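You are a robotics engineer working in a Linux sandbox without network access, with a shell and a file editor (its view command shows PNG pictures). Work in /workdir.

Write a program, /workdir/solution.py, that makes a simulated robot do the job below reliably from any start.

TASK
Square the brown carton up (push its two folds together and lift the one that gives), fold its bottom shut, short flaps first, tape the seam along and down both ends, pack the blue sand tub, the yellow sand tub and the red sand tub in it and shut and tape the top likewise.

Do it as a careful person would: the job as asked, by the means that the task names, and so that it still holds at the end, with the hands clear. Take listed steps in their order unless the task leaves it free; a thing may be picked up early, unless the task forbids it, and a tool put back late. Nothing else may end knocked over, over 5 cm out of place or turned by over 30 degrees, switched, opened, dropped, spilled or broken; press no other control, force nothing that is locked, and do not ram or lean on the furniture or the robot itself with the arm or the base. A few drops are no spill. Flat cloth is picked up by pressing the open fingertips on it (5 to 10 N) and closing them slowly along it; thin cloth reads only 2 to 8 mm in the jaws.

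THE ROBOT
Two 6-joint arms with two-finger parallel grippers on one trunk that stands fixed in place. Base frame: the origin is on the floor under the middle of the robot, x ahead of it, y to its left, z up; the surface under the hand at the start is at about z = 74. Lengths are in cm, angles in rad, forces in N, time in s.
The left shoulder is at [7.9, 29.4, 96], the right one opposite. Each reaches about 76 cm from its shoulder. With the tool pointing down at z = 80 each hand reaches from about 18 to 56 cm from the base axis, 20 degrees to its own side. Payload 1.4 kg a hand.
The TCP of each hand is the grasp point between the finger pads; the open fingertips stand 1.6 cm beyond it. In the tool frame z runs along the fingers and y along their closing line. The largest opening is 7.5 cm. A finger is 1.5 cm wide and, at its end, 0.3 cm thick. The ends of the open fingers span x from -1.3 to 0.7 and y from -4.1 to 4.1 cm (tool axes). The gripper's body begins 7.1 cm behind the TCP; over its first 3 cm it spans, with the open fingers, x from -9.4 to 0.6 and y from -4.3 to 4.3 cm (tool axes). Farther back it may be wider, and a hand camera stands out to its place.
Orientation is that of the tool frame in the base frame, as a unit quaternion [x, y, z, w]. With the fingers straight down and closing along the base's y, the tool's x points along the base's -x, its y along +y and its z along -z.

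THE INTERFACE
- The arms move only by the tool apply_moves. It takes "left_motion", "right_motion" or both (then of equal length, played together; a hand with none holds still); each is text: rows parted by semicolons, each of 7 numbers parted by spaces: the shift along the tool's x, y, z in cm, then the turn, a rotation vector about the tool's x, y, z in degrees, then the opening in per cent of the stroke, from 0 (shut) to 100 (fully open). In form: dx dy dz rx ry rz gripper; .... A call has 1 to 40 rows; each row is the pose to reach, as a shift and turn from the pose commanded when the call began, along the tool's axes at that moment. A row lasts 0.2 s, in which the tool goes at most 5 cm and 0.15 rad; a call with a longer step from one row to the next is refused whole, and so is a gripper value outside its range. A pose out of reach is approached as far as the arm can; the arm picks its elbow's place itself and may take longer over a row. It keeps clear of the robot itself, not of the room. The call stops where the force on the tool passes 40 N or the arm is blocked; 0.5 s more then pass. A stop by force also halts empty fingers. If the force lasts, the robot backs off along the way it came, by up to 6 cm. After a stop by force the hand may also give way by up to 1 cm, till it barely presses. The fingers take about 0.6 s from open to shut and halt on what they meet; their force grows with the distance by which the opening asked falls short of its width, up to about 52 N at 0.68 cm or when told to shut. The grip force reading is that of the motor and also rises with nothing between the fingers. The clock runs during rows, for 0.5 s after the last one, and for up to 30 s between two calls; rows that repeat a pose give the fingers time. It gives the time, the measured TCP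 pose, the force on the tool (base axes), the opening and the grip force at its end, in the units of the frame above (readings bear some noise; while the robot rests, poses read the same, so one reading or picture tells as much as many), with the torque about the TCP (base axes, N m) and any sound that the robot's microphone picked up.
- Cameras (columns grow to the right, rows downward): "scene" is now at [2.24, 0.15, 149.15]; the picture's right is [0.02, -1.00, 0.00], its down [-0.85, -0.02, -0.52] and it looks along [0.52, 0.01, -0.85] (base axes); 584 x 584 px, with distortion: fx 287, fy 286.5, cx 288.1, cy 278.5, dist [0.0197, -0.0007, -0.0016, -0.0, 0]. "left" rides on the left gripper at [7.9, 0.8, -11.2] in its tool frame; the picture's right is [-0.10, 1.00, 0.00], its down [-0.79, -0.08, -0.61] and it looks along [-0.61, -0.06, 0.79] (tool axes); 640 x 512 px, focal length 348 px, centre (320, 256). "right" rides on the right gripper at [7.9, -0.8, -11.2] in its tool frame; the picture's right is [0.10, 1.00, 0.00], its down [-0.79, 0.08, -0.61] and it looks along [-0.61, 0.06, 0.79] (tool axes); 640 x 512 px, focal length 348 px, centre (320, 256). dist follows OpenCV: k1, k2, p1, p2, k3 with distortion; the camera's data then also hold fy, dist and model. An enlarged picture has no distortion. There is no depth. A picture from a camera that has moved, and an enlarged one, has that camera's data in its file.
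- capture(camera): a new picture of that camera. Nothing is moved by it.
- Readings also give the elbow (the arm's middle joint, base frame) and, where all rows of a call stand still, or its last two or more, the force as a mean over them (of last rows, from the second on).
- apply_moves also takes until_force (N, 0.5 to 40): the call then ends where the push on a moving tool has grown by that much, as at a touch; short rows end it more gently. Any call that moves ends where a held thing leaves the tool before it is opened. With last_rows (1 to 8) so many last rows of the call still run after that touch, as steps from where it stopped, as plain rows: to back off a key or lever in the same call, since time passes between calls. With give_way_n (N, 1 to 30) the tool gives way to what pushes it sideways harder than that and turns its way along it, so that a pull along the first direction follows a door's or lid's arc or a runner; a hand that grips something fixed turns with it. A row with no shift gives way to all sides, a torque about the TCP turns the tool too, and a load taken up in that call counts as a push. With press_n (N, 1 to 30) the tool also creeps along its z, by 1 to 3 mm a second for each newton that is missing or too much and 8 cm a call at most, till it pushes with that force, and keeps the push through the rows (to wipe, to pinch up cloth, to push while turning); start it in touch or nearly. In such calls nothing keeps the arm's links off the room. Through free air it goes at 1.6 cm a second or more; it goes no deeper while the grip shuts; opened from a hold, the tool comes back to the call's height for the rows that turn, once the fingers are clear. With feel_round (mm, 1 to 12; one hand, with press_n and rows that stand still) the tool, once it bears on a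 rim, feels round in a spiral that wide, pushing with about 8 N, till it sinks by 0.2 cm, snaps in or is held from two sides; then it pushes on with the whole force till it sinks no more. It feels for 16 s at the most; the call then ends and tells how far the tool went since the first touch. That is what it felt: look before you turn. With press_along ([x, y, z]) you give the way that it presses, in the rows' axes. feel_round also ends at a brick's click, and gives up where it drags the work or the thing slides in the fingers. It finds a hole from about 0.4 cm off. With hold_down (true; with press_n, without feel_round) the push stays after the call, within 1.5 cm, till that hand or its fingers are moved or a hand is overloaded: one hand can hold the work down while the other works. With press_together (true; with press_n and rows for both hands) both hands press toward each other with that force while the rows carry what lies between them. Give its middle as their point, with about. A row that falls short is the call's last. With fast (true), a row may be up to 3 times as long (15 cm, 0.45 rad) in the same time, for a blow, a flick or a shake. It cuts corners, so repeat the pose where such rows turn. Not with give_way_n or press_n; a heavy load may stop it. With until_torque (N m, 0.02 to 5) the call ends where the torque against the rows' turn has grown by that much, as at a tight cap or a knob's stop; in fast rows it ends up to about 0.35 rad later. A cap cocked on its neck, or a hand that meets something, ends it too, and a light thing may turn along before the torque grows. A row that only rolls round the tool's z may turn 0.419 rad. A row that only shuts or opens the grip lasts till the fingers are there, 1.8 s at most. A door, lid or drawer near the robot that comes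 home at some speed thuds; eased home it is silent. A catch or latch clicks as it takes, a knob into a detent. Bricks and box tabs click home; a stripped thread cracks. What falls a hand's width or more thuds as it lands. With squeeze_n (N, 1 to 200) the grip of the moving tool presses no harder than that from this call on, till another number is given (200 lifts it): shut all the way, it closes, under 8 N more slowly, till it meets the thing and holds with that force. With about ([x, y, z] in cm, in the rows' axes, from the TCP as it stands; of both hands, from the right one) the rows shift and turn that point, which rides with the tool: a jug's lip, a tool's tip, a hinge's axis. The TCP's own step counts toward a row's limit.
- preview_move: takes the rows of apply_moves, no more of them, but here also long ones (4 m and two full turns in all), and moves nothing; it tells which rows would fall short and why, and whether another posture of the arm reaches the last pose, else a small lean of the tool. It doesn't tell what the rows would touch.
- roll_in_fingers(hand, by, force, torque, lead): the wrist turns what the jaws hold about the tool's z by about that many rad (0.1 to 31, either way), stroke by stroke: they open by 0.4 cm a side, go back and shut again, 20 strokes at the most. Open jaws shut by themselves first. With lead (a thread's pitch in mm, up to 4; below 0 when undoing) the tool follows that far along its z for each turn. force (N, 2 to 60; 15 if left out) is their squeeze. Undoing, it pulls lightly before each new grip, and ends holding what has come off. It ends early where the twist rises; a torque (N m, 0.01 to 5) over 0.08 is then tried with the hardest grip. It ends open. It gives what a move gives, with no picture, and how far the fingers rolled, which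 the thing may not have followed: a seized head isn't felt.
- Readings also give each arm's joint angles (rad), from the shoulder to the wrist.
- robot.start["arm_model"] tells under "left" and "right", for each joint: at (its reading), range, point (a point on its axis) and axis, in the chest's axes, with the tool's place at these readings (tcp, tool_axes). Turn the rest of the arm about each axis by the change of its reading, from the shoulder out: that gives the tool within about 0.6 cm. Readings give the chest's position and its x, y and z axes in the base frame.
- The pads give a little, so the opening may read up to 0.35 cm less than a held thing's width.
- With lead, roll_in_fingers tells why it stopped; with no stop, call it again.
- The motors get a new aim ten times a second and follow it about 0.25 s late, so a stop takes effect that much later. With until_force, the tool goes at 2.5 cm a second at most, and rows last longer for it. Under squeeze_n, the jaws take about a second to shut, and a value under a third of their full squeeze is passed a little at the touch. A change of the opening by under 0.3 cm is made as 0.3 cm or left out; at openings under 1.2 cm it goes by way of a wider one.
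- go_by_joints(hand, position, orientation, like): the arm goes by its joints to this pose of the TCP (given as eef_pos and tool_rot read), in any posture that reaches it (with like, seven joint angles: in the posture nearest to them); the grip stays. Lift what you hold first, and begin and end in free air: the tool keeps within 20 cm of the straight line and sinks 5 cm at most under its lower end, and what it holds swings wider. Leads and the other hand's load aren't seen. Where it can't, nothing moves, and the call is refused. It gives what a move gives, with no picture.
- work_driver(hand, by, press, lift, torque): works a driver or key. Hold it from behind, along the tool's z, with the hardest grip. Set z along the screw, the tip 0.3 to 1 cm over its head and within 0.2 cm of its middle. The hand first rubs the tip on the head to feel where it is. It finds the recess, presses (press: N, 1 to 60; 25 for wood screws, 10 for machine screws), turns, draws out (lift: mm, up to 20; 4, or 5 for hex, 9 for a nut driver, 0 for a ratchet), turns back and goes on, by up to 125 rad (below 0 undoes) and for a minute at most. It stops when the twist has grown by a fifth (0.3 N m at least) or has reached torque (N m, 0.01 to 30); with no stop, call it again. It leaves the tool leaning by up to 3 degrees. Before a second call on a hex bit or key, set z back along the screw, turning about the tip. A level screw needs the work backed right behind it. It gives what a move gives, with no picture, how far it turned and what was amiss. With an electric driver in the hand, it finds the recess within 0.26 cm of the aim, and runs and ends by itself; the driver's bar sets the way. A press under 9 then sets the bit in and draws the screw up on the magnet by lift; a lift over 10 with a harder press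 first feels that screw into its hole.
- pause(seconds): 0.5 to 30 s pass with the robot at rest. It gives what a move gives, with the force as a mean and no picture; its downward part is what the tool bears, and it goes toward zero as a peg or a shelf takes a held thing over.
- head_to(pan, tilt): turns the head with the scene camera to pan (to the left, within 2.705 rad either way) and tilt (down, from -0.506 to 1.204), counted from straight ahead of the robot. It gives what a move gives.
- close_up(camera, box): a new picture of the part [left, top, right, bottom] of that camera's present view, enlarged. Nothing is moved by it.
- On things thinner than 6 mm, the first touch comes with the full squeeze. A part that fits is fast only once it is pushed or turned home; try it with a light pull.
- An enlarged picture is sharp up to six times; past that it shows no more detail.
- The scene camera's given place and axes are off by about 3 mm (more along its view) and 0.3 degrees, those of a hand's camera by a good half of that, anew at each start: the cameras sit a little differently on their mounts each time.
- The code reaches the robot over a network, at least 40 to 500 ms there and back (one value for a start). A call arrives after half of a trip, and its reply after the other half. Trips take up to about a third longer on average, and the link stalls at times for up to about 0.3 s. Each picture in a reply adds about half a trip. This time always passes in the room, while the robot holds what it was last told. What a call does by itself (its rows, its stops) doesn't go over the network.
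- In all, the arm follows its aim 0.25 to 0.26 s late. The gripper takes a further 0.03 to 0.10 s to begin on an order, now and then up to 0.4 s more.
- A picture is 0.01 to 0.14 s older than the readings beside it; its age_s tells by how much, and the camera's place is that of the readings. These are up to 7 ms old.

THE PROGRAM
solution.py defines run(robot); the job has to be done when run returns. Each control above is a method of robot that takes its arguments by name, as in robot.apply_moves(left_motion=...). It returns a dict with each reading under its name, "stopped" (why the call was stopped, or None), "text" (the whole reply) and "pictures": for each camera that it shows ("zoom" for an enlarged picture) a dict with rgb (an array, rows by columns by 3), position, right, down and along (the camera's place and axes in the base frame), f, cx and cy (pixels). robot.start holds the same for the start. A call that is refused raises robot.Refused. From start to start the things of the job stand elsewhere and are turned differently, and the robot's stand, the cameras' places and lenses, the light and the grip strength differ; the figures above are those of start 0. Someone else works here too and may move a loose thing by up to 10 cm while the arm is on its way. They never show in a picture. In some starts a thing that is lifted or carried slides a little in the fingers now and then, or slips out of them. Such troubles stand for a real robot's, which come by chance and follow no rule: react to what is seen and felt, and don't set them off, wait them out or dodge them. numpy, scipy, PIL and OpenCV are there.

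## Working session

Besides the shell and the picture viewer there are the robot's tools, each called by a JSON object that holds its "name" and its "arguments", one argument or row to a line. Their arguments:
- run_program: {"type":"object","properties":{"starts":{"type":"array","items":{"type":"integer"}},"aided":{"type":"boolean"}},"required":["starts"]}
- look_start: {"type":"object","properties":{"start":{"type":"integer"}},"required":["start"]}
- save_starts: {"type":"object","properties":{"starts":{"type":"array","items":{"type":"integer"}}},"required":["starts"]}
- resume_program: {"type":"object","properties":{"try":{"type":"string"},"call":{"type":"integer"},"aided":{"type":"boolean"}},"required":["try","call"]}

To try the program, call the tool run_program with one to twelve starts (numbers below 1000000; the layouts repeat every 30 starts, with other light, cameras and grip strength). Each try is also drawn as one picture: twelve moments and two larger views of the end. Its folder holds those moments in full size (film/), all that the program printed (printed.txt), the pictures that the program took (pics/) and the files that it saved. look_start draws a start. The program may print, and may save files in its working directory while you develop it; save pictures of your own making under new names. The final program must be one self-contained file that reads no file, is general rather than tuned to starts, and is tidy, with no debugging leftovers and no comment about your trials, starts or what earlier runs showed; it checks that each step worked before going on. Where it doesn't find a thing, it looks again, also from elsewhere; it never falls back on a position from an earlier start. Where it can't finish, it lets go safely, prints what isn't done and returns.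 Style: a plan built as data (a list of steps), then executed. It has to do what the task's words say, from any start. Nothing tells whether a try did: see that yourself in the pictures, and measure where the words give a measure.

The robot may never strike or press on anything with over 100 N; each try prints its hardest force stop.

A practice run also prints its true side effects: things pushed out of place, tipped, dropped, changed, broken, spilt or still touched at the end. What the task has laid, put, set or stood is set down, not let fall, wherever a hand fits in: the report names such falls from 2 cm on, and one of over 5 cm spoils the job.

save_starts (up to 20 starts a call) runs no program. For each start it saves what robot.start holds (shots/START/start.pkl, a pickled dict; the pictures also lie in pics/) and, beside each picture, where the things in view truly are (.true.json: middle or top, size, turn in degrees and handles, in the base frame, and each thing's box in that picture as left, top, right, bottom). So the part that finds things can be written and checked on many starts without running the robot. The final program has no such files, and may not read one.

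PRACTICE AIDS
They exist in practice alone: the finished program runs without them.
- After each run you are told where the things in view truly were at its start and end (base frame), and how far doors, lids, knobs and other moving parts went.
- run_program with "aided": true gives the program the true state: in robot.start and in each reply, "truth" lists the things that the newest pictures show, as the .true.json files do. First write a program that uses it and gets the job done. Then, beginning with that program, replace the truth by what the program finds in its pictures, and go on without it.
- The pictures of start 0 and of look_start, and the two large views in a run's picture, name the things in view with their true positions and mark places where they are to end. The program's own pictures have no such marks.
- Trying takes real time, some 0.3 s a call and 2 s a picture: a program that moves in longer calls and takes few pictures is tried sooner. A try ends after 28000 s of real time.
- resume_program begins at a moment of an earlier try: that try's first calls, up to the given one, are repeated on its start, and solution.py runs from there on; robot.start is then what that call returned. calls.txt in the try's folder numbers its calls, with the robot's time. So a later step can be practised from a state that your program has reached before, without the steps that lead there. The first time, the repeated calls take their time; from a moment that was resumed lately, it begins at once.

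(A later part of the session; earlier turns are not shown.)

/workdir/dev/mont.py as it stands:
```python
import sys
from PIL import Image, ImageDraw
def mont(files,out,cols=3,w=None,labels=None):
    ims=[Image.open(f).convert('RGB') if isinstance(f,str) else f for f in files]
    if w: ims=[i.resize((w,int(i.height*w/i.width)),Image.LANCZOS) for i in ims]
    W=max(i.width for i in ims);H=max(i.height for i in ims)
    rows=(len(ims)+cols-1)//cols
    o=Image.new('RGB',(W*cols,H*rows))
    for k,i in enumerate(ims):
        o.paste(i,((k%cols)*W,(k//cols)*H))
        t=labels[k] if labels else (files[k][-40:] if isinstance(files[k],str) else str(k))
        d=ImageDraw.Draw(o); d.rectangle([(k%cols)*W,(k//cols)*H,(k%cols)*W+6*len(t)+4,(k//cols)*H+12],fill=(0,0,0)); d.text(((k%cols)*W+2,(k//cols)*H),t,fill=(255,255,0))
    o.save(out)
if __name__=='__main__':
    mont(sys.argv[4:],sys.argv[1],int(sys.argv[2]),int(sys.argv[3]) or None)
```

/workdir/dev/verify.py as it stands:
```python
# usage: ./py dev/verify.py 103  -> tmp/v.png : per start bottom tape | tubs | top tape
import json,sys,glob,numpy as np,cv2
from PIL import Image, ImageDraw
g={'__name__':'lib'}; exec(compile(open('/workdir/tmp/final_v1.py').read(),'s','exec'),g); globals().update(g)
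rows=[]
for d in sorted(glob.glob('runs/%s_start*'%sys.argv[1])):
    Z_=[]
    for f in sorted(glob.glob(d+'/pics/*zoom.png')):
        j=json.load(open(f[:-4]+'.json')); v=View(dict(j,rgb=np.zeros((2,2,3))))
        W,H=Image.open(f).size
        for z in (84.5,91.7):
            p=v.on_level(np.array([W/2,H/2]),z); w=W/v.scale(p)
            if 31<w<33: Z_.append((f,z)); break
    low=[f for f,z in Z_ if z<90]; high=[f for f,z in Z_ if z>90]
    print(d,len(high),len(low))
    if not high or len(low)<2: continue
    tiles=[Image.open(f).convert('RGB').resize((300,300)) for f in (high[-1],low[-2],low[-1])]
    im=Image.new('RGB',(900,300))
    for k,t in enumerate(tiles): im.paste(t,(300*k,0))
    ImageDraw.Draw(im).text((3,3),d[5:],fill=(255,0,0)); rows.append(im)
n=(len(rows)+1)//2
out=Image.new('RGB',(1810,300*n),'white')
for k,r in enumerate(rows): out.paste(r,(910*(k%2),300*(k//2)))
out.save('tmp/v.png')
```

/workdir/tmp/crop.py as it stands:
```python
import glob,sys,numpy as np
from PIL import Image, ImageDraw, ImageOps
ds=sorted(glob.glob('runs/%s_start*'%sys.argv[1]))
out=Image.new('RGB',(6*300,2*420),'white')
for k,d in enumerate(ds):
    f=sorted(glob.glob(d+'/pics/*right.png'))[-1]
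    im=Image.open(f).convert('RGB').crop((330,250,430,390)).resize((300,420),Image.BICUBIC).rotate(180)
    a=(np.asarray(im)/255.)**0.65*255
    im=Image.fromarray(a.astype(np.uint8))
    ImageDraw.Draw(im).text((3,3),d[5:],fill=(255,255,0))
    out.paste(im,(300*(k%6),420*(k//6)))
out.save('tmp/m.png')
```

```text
truly, parts that move: brown carton left bottom flap turns from 90 (shut) to 0 (open) degrees: 0 at the start, 0 to 146 on the way, 89.7 at the end; brown carton front bottom flap turns from 90 (shut) to 0 (open) degrees: 0 at the start, -35.9 to 90.3 on the way, 90 at the end; brown carton left wall turns from 90 (shut) to 0 (open) degrees: 2 at the start, 2 to 135 on the way, 88.7 at the end; brown carton back bottom flap turns from 90 (shut) to 0 (open) degrees: 0 at the start, -20.3 to 90.3 on the way, 90 at the end; brown carton back wall turns from 90 (shut) to 0 (open) degrees: 178 at the start, 45 to 178 on the way, 91.3 at the end; brown carton left top flap turns from 90 (shut) to 0 (open) degrees: 0 at the start, 0 to 127.6 on the way, 89.8 at the end; brown carton front top flap turns from 90 (shut) to 0 (open) degrees: 0 at the start, -20.4 to 90.2 on the way, 90.1 at the end; brown carton back top flap turns from 90 (shut) to 0 (open) degrees: 0 at the start, -34.7 to 90.3 on the way, 90.1 at the end
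Trouble with "tape the bottom": the tape does not stick to the end wall.
The carton is packed and taped.

start 204: the program ran to its end; ended at 1278 s after 615 calls; force stops 0; side effects: none; picture: runs/116_start204/film.png
truly, at the start (base frame, cm): brown carton middle [48.6, -16.9, 74.2], turned -94.0 degrees; blue sand tub middle [49.1, 12.9, 76.5], turned -103.0 degrees; brown carton inside top [44.1, -16.6, 81.8], turned -94.0 degrees; yellow sand tub middle [52.9, 3.9, 76.5], turned -65.0 degrees; red sand tub middle [58.3, 12.2, 76.5], turned -96.0 degrees; brown carton left bottom flap middle [40.3, -12.8, 74.8], turned to 0.0 degrees (shut 90.0, open 0.0); brown carton front bottom flap middle [39.7, -16.3, 74.2], turned to 0.0 degrees (shut 90.0, open 0.0); brown carton back bottom flap middle [38.6, -31.2, 75.1], turned to 0.0 degrees (shut 90.0, open 0.0); order tray middle [53.6, 8.7, 74.6], turned -84.0 degrees; brown carton left wall middle [48.8, -13.4, 74.8], turned to 2.0 degrees (shut 90.0, open 0.0); brown carton back wall middle [47.5, -31.9, 75.1], turned to 178.0 degrees (shut 90.0, open 0.0); folded yellow t-shirt middle [51.8, 35.8, 77.1], turned -89.0 degrees; folded yellow t-shirt middle [52.9, 35.1, 75.0], turned -91.0 degrees; brown carton left top flap middle [57.3, -14.0, 74.8], turned to 0.0 degrees (shut 90.0, open 0.0); brown carton front top flap middle [57.4, -17.5, 74.2], turned to 0.0 degrees (shut 90.0, open 0.0); brown carton back top flap middle [56.4, -32.5, 75.1], turned to 0.0 degrees (shut 90.0, open 0.0)
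truly, at the end (base frame, cm): red sand tub middle [51.4, -27.2, 76.8], turned -138.0 degrees; brown carton back wall middle [41.8, -26.4, 79.2], turned to 91.1 degrees (shut 90.0, open 0.0); folded yellow t-shirt middle [51.8, 35.8, 77.1], turned -89.0 degrees; brown carton back top flap middle [44.7, -23.9, 84.3], turned to 90.2 degrees (shut 90.0, open 0.0); folded yellow t-shirt middle [52.9, 35.1, 75.0], turned -91.0 degrees; brown carton right top flap middle [52.3, -26.9, 83.9], turned to 90.0 degrees (shut 90.0, open 0.0); brown carton left top flap middle [42.8, -15.6, 83.9], turned to 90.0 degrees (shut 90.0, open 0.0); brown carton right wall middle [54.8, -29.8, 79.2], turned to 88.9 degrees (shut 90.0, open 0.0)
truly, parts that move: brown carton left bottom flap turns from 90 (shut) to 0 (open) degrees: 0 at the start, 0 to 145.7 on the way, 89.7 at the end; brown carton front bottom flap turns from 90 (shut) to 0 (open) degrees: 0 at the start, -35.1 to 90.3 on the way, 89.9 at the end; brown carton back bottom flap turns from 90 (shut) to 0 (open) degrees: 0 at the start, -18.1 to 90.3 on the way, 90 at the end; brown carton left wall turns from 90 (shut) to 0 (open) degrees: 2 at the start, 2 to 135 on the way, 88.9 at the end; brown carton back wall turns from 90 (shut) to 0 (open) degrees: 178 at the start, 45 to 178 on the way, 91.1 at the end; brown carton left top flap turns from 90 (shut) to 0 (open) degrees: 0 at the start, 0 to 127.9 on the way, 90 at the end; brown carton front top flap turns from 90 (shut) to 0 (open) degrees: 0 at the start, -23.8 to 90.3 on the way, 90.3 at the end; brown carton back top flap turns from 90 (shut) to 0 (open) degrees: 0 at the start, -33.9 to 90.3 on the way, 90.2 at the end
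The carton is packed and taped.

start 177: the program ran to its end; ended at 1225 s after 602 calls; force stops 0; side effects: none; picture: runs/116_start177/film.png
truly, at the start (base frame, cm): brown carton middle [51.5, -7.3, 74.2], turned -89.0 degrees; blue sand tub middle [50.7, 25.7, 76.5], turned -129.0 degrees; brown carton inside top [47.0, -7.4, 81.8], turned -89.0 degrees; yellow sand tub middle [50.0, 15.9, 76.5], turned -92.0 degrees; red sand tub middle [58.5, 21.0, 76.5], turned -123.0 degrees; brown carton left bottom flap middle [42.9, -4.0, 74.8], turned to 0.0 degrees (shut 90.0, open 0.0); brown carton front bottom flap middle [42.6, -7.5, 74.2], turned to 0.0 degrees (shut 90.0, open 0.0); brown carton back bottom flap middle [42.9, -22.5, 75.1], turned to 0.0 degrees (shut 90.0, open 0.0); brown carton left wall middle [51.4, -3.8, 74.8], turned to 2.0 degrees (shut 90.0, open 0.0); folded yellow t-shirt middle [51.8, 45.8, 77.1], turned -89.0 degrees; brown carton back wall middle [51.8, -22.3, 75.1], turned to 178.0 degrees (shut 90.0, open 0.0); folded yellow t-shirt middle [52.9, 45.1, 75.0], turned -91.0 degrees; brown carton left top flap middle [59.9, -3.6, 74.8], turned to 0.0 degrees (shut 90.0, open 0.0); brown carton front top flap middle [60.3, -7.1, 74.2], turned to 0.0 degrees (shut 90.0, open 0.0); brown carton back top flap middle [60.7, -22.1, 75.1], turned to 0.0 degrees (shut 90.0, open 0.0); order tray middle [52.8, 19.9, 74.6], turned -111.0 degrees
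truly, at the end (base frame, cm): brown carton middle [53.4, -11.4, 79.2], turned -50.0 degrees; red sand tub middle [51.6, -22.1, 76.8], turned 141.0 degrees; folded yellow t-shirt middle [51.8, 45.8, 77.1], turned -89.0 degrees; folded yellow t-shirt middle [52.9, 45.1, 75.0], turned -91.0 degrees; brown carton back wall middle [41.8, -21.4, 79.2], turned to 91.1 degrees (shut 90.0, open 0.0); brown carton back top flap middle [44.7, -19.0, 84.3], turned to 90.1 degrees (shut 90.0, open 0.0); tea towel middle [52.7, -63.8, 75.9], its own corners [[41.3, -64.6, 74.1], [50.6, -68.7, 74.1], [65.8, -66.2, 74.1], [51.9, -66.2, 79.7]], 20% lying open; order tray middle [52.8, 19.9, 74.6], turned -111.0 degrees
truly, parts that move: brown carton left bottom flap turns from 90 (shut) to 0 (open) degrees: 0 at the start, 0 to 145.2 on the way, 89.7 at the end; brown carton front bottom flap turns from 90 (shut) to 0 (open) degrees: 0 at the start, -35 to 90.1 on the way, 89.9 at the end; brown carton back bottom flap turns from 90 (shut) to 0 (open) degrees: 0 at the start, -19.6 to 90.3 on the way, 90 at the end; brown carton left wall turns from 90 (shut) to 0 (open) degrees: 2 at the start, 2 to 135 on the way, 88.9 at the end; brown carton back wall turns from 90 (shut) to 0 (open) degrees: 178 at the start, 45 to 178 on the way, 91.1 at the end; brown carton left top flap turns from 90 (shut) to 0 (open) degrees: 0 at the start, 0 to 124.9 on the way, 89.9 at the end; brown carton front top flap turns from 90 (shut) to 0 (open) degrees: 0 at the start, -22.6 to 90.3 on the way, 90.2 at the end; brown carton back top flap turns from 90 (shut) to 0 (open) degrees: 0 at the start, -34 to 90.2 on the way, 90.1 at the end
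The carton is packed and taped.
```

```bash
cd /workdir && ./py dev/verify.py 116 && cp tmp/v.png tmp/v116.png && ./py tmp/crop.py 116 && cp tmp/m.png tmp/m116.png && for d in runs/116_start*; do echo $d; cat $d/printed.txt; done
```

```text
runs/116_start170 3 6
runs/116_start173 3 6
runs/116_start177 3 6
runs/116_start181 3 6
runs/116_start186 3 6
runs/116_start191 3 6
runs/116_start195 2 6
runs/116_start198 3 7
runs/116_start200 3 6
runs/116_start204 3 6
runs/116_start209 4 7
runs/116_start228 3 6
runs/116_start170
The carton is packed and taped.
runs/116_start173
The carton is packed and taped.
runs/116_start177
The carton is packed and taped.
runs/116_start181
The carton is packed and taped.
runs/116_start186
The carton is packed and taped.
runs/116_start191
The carton is packed and taped.
runs/116_start195
The carton is packed and taped.
runs/116_start198
Trouble with "pack the red tub": a move was stopped: stopped in row 4 (left hand): the held thing left the tool; the commanded pose is now the measured one.
The carton is packed and taped.
runs/116_start200
The carton is packed and taped.
runs/116_start204
The carton is packed and taped.
runs/116_start209
Trouble with "tape the bottom": the tape does not stick to the end wall.
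The carton is packed and taped.
runs/116_start228
The carton is packed and taped.
```

View /workdir/tmp/v116.png

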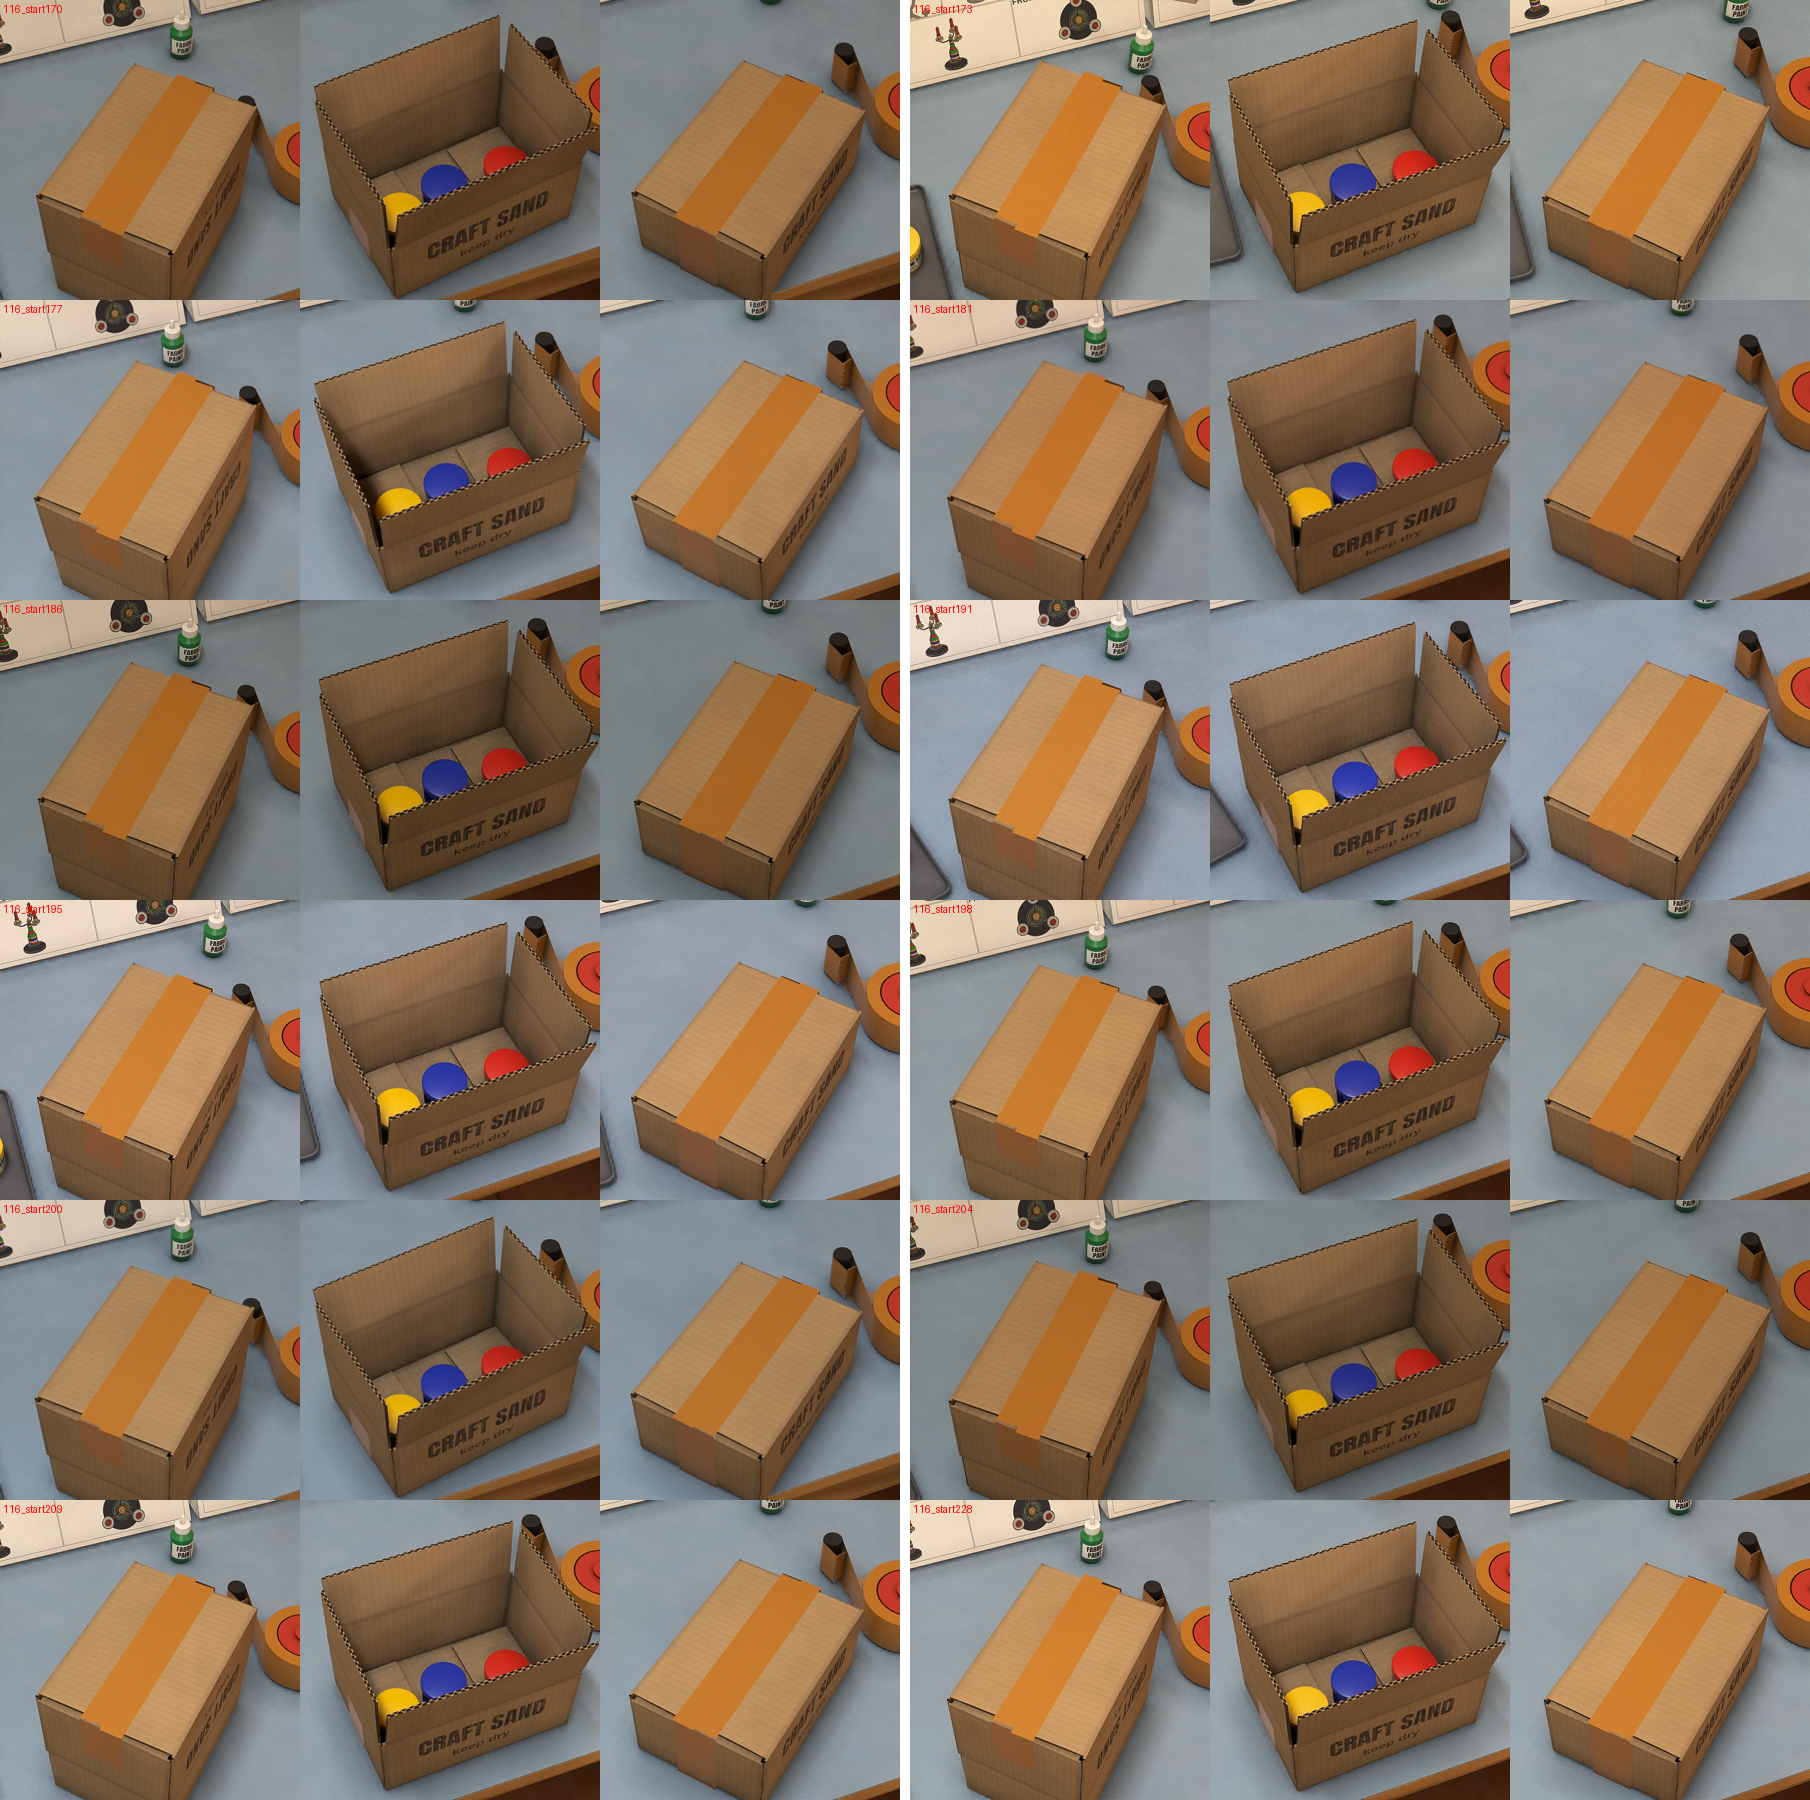

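View /workdir/tmp/m116.png

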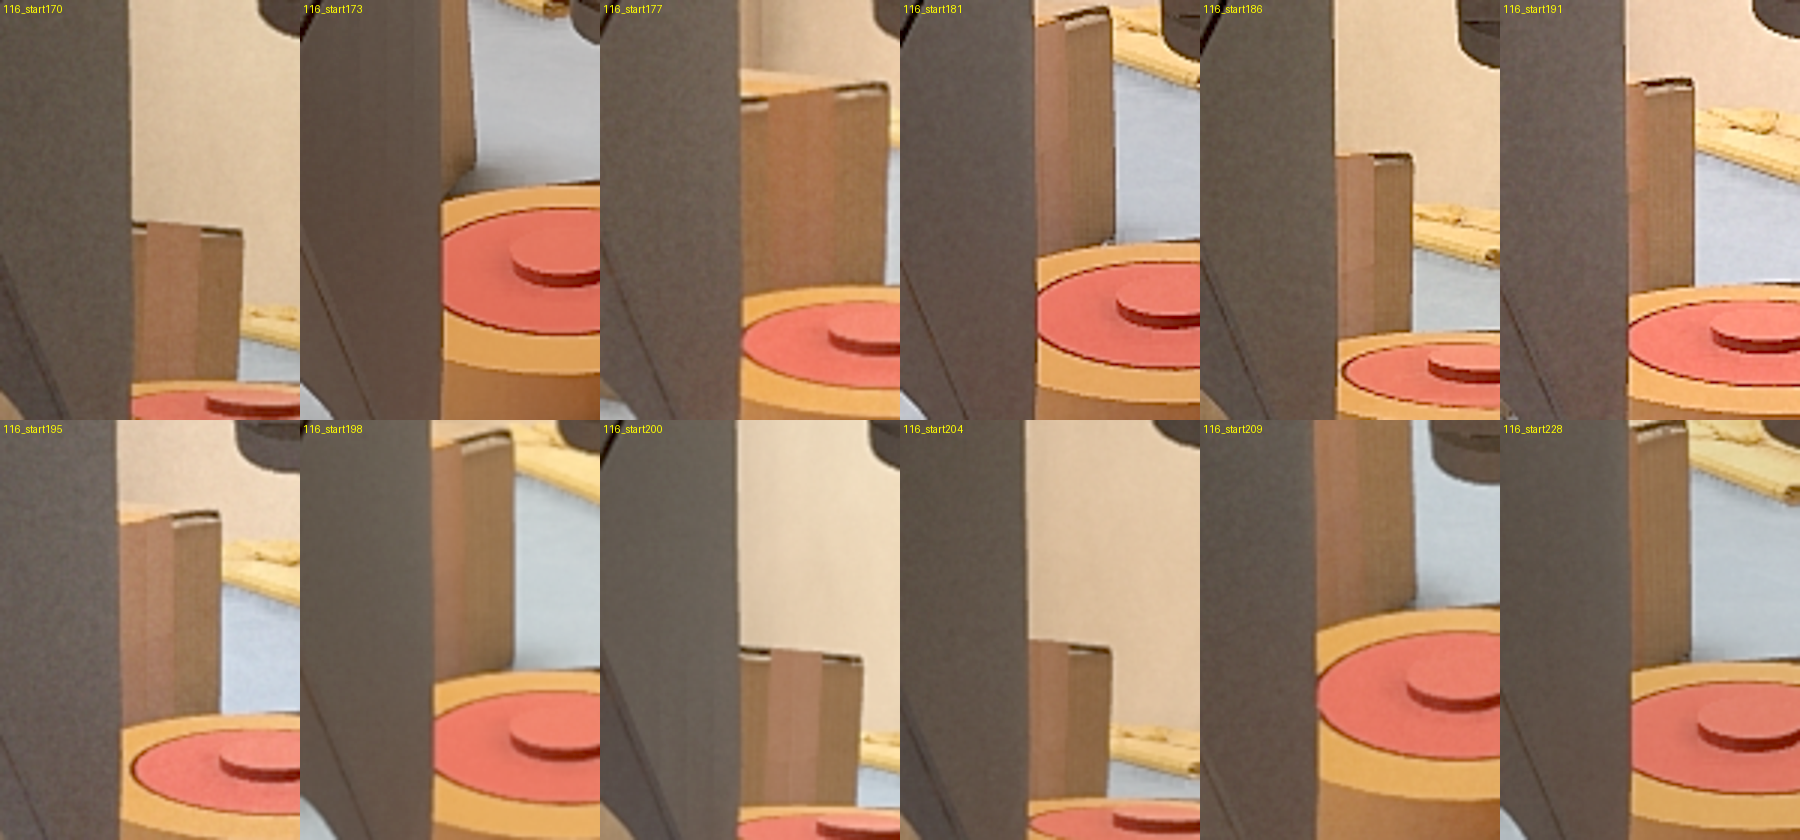

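```bash
cd /workdir && ls runs/116_start209 runs/116_start209/film; grep -n "does not stick" -B32 -A14 solution.py | sed -n 1,110p
```

```text
runs/116_start209:
calls.txt
film
film.png
pics
printed.txt
solution.py

runs/116_start209/film:
00_0s.png
01_319s.png
02_578s.png
03_688s.png
04_824s.png
05_925s.png
06_990s.png
07_1130s.png
08_1166s.png
09_1272s.png
10_1275s.png
11_1299s.png
2020-
2021-    def shape(values):
2022-        place, axes, _ = grasp(values)
2023-        return head_shape(p - R @ axes.T @ place, R @ axes.T)
2024-
2025-    values, misfit = fit_outline(view, evidence, shape, [vec(sag, 0, 0) for sag in range(-20, 21, 4)], (2, 0.4, 0.4),
2026-                                 lambda v: 0.01 * (v[1] ** 2 + v[2] ** 2))
2027-    if misfit > 0.35 or abs(values[0]) > 18:
2028-        raise Trouble('the tape gun has slipped in the fingers')
2029-    hold_gun(job, grasp(values))
2030-
2031-
2032-def stick_to_wall(seam, *heights):
2033-    """Roll up the right end wall through these heights, and press harder at the last till the tape is heard to unroll."""
2034-    for push in (WALL_PUSH, WALL_PUSH + 1, WALL_PUSH + 2):
2035-        for height in heights if push == WALL_PUSH else heights[-1:]:
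2036-            if seam.go((seam.roller()[0], height, 0, push), step=1)[0] > 1:
2037-                raise Trouble('the end wall gives way')
2038-        if 'rip' in seam.rig.heard():
2039-            return True
2040-    return False
2041-
2042-
2043-def start_strip(seam):
2044-    """Stick the tape to the right end wall, and roll it up over the edge and onto the flaps. Returns where that wall is.
2045-
2046-    The push is eased at the edge, or the roller would leap so far that the tape tears.
2047-    """
2048-    seam.go((-4, -TAIL), (-3, -TAIL))
2049-    seam.rig.heard()
2050-    seam.go((-ROLLER_RADIUS - 0.6, -TAIL, 0, 2.5))
2051-    if not stick_to_wall(seam, -TAIL):
2052:        raise Trouble('the tape does not stick to the end wall')
2053-    seam.go((seam.roller()[0], -3.4, 0, WALL_PUSH), step=1)
2054-    seam.rig.heard()
2055-    stick_to_wall(seam, -2, -1.2)
2056-    wall = seam.roller()[0]
2057-    seam.go((wall, -1.1, 0, 1), (wall, 1, 0, 1), (wall + 3, 1.2), step=1)
2058-    along, up = seam.go((wall + 3, 0.5, 0, 0.5, TOP_PUSH))
2059-    if along < wall + 1.3:
2060-        raise Trouble('the roller has not come over the edge')
2061-    seam.go((wall + 8.5, up, 0, 0.5, TOP_PUSH), step=1)
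2062-    seam.confirm_tape()
2063-    return wall
2064-
2065-
2066-def anchor(job):
```

View /workdir/runs/116_start209/film.png

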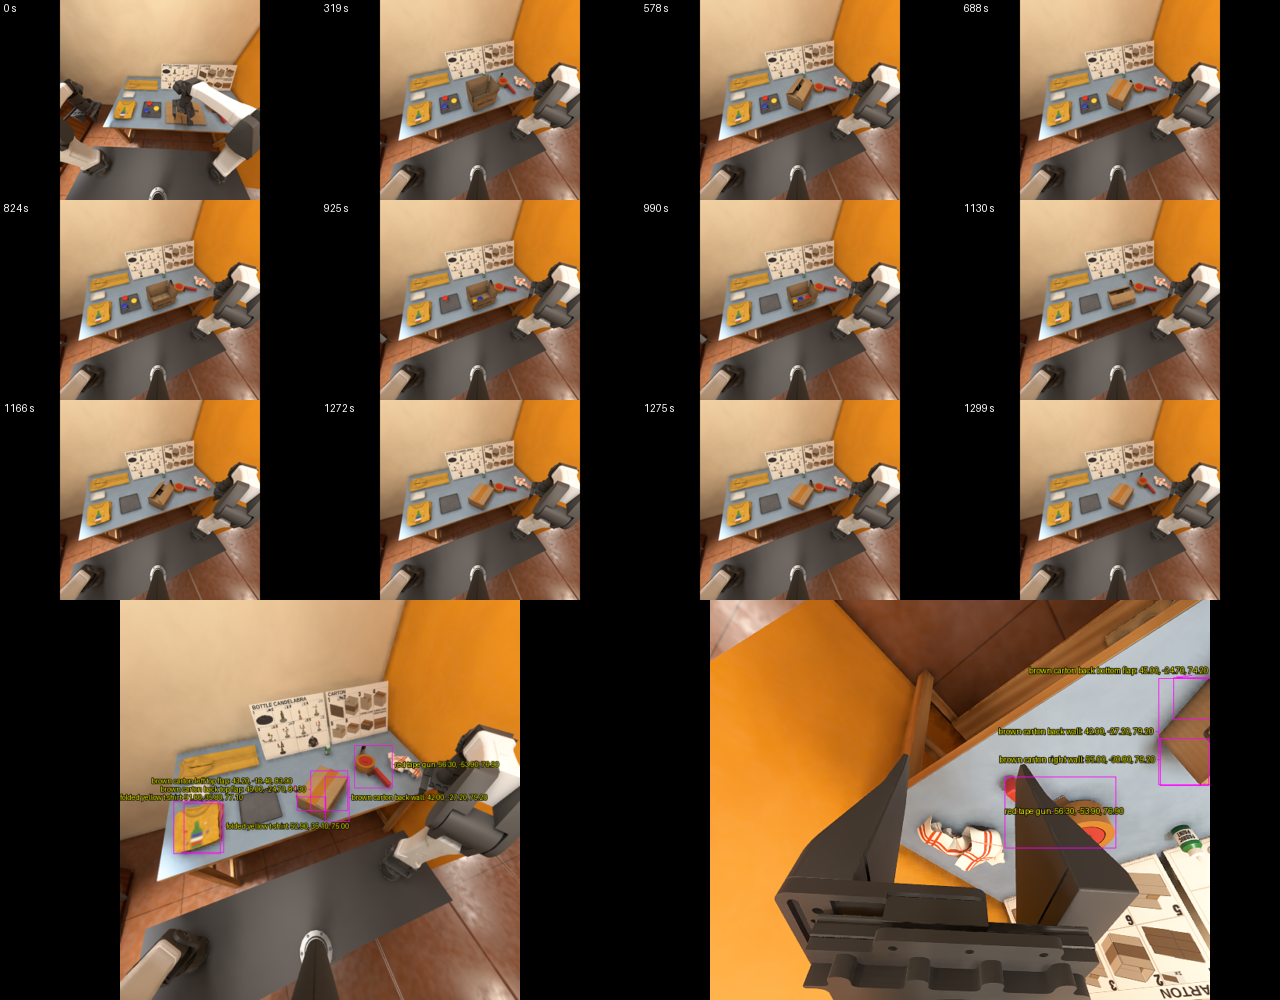

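```bash
cd /workdir && awk '{print substr($0,1,170)}' runs/116_start209/calls.txt | sed -n '1,3p;215,290p'; cat dev/verify.py | head -40
```

```text
1 3.0 s apply_moves
2 3.8 s go_by_joints
3 10.3 s apply_moves
215 465.1 s apply_moves
216 466.3 s apply_moves
217 471.4 s apply_moves
218 471.4 s capture
219 471.6 s close_up
220 472.1 s capture
221 472.3 s close_up
222 472.7 s capture
223 472.9 s close_up
224 479.1 s apply_moves
225 482.1 s apply_moves
226 482.2 s close_up
227 485.4 s apply_moves
228 486.1 s apply_moves
229 489.2 s apply_moves
230 489.3 s capture
231 489.4 s close_up
232 490.9 s apply_moves
233 493.1 s apply_moves
234 499.9 s apply_moves
235 504.0 s apply_moves
236 504.1 s capture
237 504.2 s close_up
238 504.9 s capture
239 505.1 s close_up
240 505.8 s capture
241 505.9 s close_up
242 512.0 s apply_moves
243 512.1 s capture
244 513.5 s apply_moves
245 515.1 s apply_moves
246 516.5 s apply_moves
247 523.9 s apply_moves
248 524.0 s close_up
249 525.6 s apply_moves
250 528.4 s apply_moves
251 528.5 s capture
252 528.7 s close_up
253 537.0 s apply_moves
254 538.1 s pause
255 538.3 s close_up
256 540.0 s apply_moves
257 541.1 s apply_moves
258 542.2 s apply_moves
259 543.0 s apply_moves
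260 543.8 s apply_moves
261 546.0 s apply_moves
262 547.7 s apply_moves
263 548.7 s apply_moves
264 549.9 s apply_moves
265 556.7 s apply_moves
266 564.5 s apply_moves
267 566.1 s apply_moves
268 566.9 s apply_moves
269 567.7 s apply_moves
270 568.9 s apply_moves
271 570.1 s apply_moves
272 575.3 s apply_moves
273 575.4 s capture
274 575.6 s close_up
275 576.3 s close_up
276 576.5 s capture
277 576.6 s close_up
278 577.6 s capture
279 577.8 s close_up
280 578.3 s capture
281 578.5 s close_up
282 579.0 s capture
283 579.2 s close_up
284 580.0 s capture
285 580.2 s close_up
286 580.9 s capture
287 581.1 s close_up
288 581.8 s capture
289 582.0 s close_up
290 587.8 s apply_moves
# usage: ./py dev/verify.py 103  -> tmp/v.png : per start bottom tape | tubs | top tape
import json,sys,glob,numpy as np,cv2
from PIL import Image, ImageDraw
g={'__name__':'lib'}; exec(compile(open('/workdir/tmp/final_v1.py').read(),'s','exec'),g); globals().update(g)
rows=[]
for d in sorted(glob.glob('runs/%s_start*'%sys.argv[1])):
    Z_=[]
    for f in sorted(glob.glob(d+'/pics/*zoom.png')):
        j=json.load(open(f[:-4]+'.json')); v=View(dict(j,rgb=np.zeros((2,2,3))))
        W,H=Image.open(f).size
        for z in (84.5,91.7):
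            p=v.on_level(np.array([W/2,H/2]),z); w=W/v.scale(p)
            if 31<w<33: Z_.append((f,z)); break
    low=[f for f,z in Z_ if z<90]; high=[f for f,z in Z_ if z>90]
    print(d,len(high),len(low))
    if not high or len(low)<2: continue
    tiles=[Image.open(f).convert('RGB').resize((300,300)) for f in (high[-1],low[-2],low[-1])]
    im=Image.new('RGB',(900,300))
    for k,t in enumerate(tiles): im.paste(t,(300*k,0))
    ImageDraw.Draw(im).text((3,3),d[5:],fill=(255,0,0)); rows.append(im)
n=(len(rows)+1)//2
out=Image.new('RGB',(1810,300*n),'white')
for k,r in enumerate(rows): out.paste(r,(910*(k%2),300*(k//2)))
out.save('tmp/v.png')
```

```bash
cd /workdir && ls runs/116_start209/pics | grep png | awk -F_ '{print $1"_"$2}' | tr '\n' ' ' | fold -w 200; sed -n 2066,2135p solution.py
```

```text
000_left.png 000_right.png 000_scene.png 007_scene.png 008_scene.png 009_scene.png 010_scene.png 011_scene.png 012_zoom.png 013_scene.png 014_scene.png 015_scene.png 016_scene.png 017_zoom.png 021_zoo
m.png 025_zoom.png 029_zoom.png 032_zoom.png 036_zoom.png 039_zoom.png 043_zoom.png 047_zoom.png 050_scene.png 051_zoom.png 054_zoom.png 061_zoom.png 071_zoom.png 074_zoom.png 078_zoom.png 082_zoom.pn
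g 086_zoom.png 089_zoom.png 093_zoom.png 096_zoom.png 099_scene.png 100_zoom.png 102_zoom.png 109_zoom.png 115_scene.png 116_zoom.png 117_scene.png 118_zoom.png 119_scene.png 120_zoom.png 124_zoom.png
 148_scene.png 149_zoom.png 150_scene.png 151_zoom.png 153_zoom.png 162_scene.png 163_zoom.png 164_scene.png 165_zoom.png 167_zoom.png 179_scene.png 180_zoom.png 181_scene.png 182_zoom.png 185_zoom.pn
g 209_scene.png 210_zoom.png 211_scene.png 212_zoom.png 214_zoom.png 222_scene.png 223_zoom.png 224_scene.png 225_zoom.png 227_zoom.png 235_scene.png 236_zoom.png 237_scene.png 238_zoom.png 240_right.
png 252_scene.png 253_zoom.png 254_scene.png 255_zoom.png 256_scene.png 257_zoom.png 260_zoom.png 264_scene.png 265_zoom.png 270_scene.png 271_zoom.png 272_scene.png 273_zoom.png 274_scene.png 275_zoo
m.png 277_right.png 282_zoom.png 285_scene.png 286_zoom.png 289_zoom.png 308_scene.png 309_zoom.png 310_zoom.png 311_scene.png 312_zoom.png 313_scene.png 314_zoom.png 315_scene.png 316_zoom.png 317_sc
ene.png 318_zoom.png 319_scene.png 320_zoom.png 321_scene.png 322_zoom.png 323_scene.png 324_zoom.png 326_right.png 331_zoom.png 334_scene.png 335_zoom.png 338_zoom.png 381_scene.png 382_zoom.png 383_
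zoom.png 384_scene.png 385_zoom.png 386_scene.png 387_zoom.png 388_scene.png 389_zoom.png 392_zoom.png 396_scene.png 397_zoom.png 402_scene.png 403_zoom.png 404_scene.png 405_zoom.png 408_zoom.png 421
_scene.png 422_zoom.png 423_scene.png 424_zoom.png 426_zoom.png 434_scene.png 435_zoom.png 436_scene.png 437_zoom.png 439_zoom.png 449_scene.png 450_zoom.png 451_scene.png 452_zoom.png 453_scene.png 4
54_scene.png 455_scene.png 457_left.png 466_scene.png 469_right.png 474_zoom.png 480_scene.png 481_zoom.png 482_zoom.png 483_scene.png 484_zoom.png 485_scene.png 486_scene.png 489_right.png 494_zoom.p
ng 500_scene.png 501_zoom.png 502_zoom.png 503_scene.png 504_zoom.png 505_scene.png 507_left.png 516_scene.png 519_right.png 524_zoom.png 530_scene.png 531_zoom.png 532_zoom.png 533_scene.png 534_zoom
.png 537_zoom.png 556_scene.png 557_zoom.png 558_scene.png 559_zoom.png 561_zoom.png 573_scene.png 574_zoom.png 575_scene.png 576_zoom.png 578_zoom.png 585_scene.png 586_zoom.png 587_scene.png 588_zoo
m.png 589_scene.png 590_zoom.png 591_scene.png 592_zoom.png 595_zoom.png 599_scene.png 600_zoom.png 605_scene.png 606_zoom.png 607_scene.png 608_zoom.png 609_scene.png 610_zoom.png 612_right.png 617_z
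oom.png 620_scene.png 621_zoom.png 625_zoom.png 667_scene.png 668_zoom.png 669_zoom.png 670_scene.png 671_zoom.png 672_scene.png 673_zoom.png 674_scene.png 675_zoom.png 677_right.png 688_scene.png 689
_zoom.png 690_scene.png 691_zoom.png def anchor(job):
    """Move the left hand out of the gun's way, and hold the carton down by its far side."""
    rig, arm, box = job.rig, job.rig.left, job.box
    arm.point = TIP
    rig.move(left=[Way(force=NO_PUSH), Way(arm.goal() + 3 * Z + 2 * box.s, None, 0)])
    spot = box.rim + 6.5 * box.s + 6.2 * box.n
    rig.travel(arm, Way(spot + 3.5 * Z, lean(box.yaw - 221, 68, -35), 0))
    rig.move(left=Way(spot), step=1.5)
    rig.move(left=Way(arm.at(), force=-12 * Z))


def end_strip(job, seam, first_wall):
    """Roll the tape on over the left edge and down the left end wall, and tip the gun till its blade cuts."""
    rig = job.rig
    begin, top = seam.roller()
    edge = first_wall + ROLLER_RADIUS + 2 * END
    for t in (1 / 3, 2 / 3, 1):
        top = seam.go((begin + t * (edge - 3 - begin), top, t * FAR_TILT, 0.3, TOP_PUSH), step=1)[1]
    for ahead in np.arange(edge - 2.5, edge + 4, 0.5):
        along, up = seam.go((ahead, top, FAR_TILT, 0, 4.5))
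        if up < top - 1.3:
            break
    wall = seam.go((along, top - 2.4, FAR_TILT, -2, 1.5))[0]
    wall = seam.go((wall, top - 2.4, FAR_TILT, -WALL_PUSH, 1))[0]
    low = top - ROLLER_RADIUS - TAIL + 0.3
    seam.go((wall, low, FAR_TILT, -WALL_PUSH), step=1)
    seam.confirm_tape()
    for tilt in (-46, -41, -38, -35):
        seam.go((wall, low, tilt, -2.5))
        if 'snap' in rig.heard():
            break
    seam.go((wall, low, tilt - 5), (wall + 1.5, low, tilt - 5))
    rig.move(left=[Way(force=NO_PUSH), Way(rig.left.goal() + 2 * Z), Way(rig.left.goal() + 3 * Z + 3 * seam.n)])
    park(job, 'left')
    seam.go((wall + 3, low + 1, tilt - 5), (wall + 3, top + 2, tilt - 5))


def tape(job):
    """Shut the long flaps and lay one strip from the right end wall along the seam to the left end wall."""
    see_box(job)
    see_gun(job)
    take_gun(job, TAPING)
    hold_flaps(job)
    see_roller(job)
    seam = Seam(job)
    wall = start_strip(seam)
    anchor(job)
    end_strip(job, seam, wall)
    lay_gun(job, job.gun_rest)
    park(job)


def tape_cover(job):
    """The shares of the seam and of the top of the left end wall that are redder than the board beside them."""
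    box = job.box
    view = job.rig.zoom(box.rim, 16)
    colour = log_colour(view)
    redness = colour[..., 0] - colour[..., 2]
    seam = [box.rim + BOARD * Z + along * box.s for along in np.linspace(-10.3, 10.3, 30)]
    tail = [box.rim + END * box.s - down * Z for down in np.linspace(0.6, 5.4, 25)]
    shares = []
    for line, least in ((seam, 0.08), (tail, 0.055)):
        near, left, right, far = view.sample(redness, np.array([line + aside * box.n for aside in (-5.5, -0.5, 0.5, 5.5)]))
        excess = np.minimum(left, right) - (near + far) / 2
        shares.append((excess > least).mean())
    return shares


def is_taped(job):
    see_box(job)
```

```bash
cd /workdir && P=runs/116_start209/pics && ./py dev/mont.py tmp/m.png 4 440 $P/271_zoom.png $P/282_zoom.png $P/286_zoom.png $P/289_zoom.png $P/309_zoom.png $P/310_zoom.png $P/338_zoom.png $P/383_zoom.png
```

```text
(no output)
```

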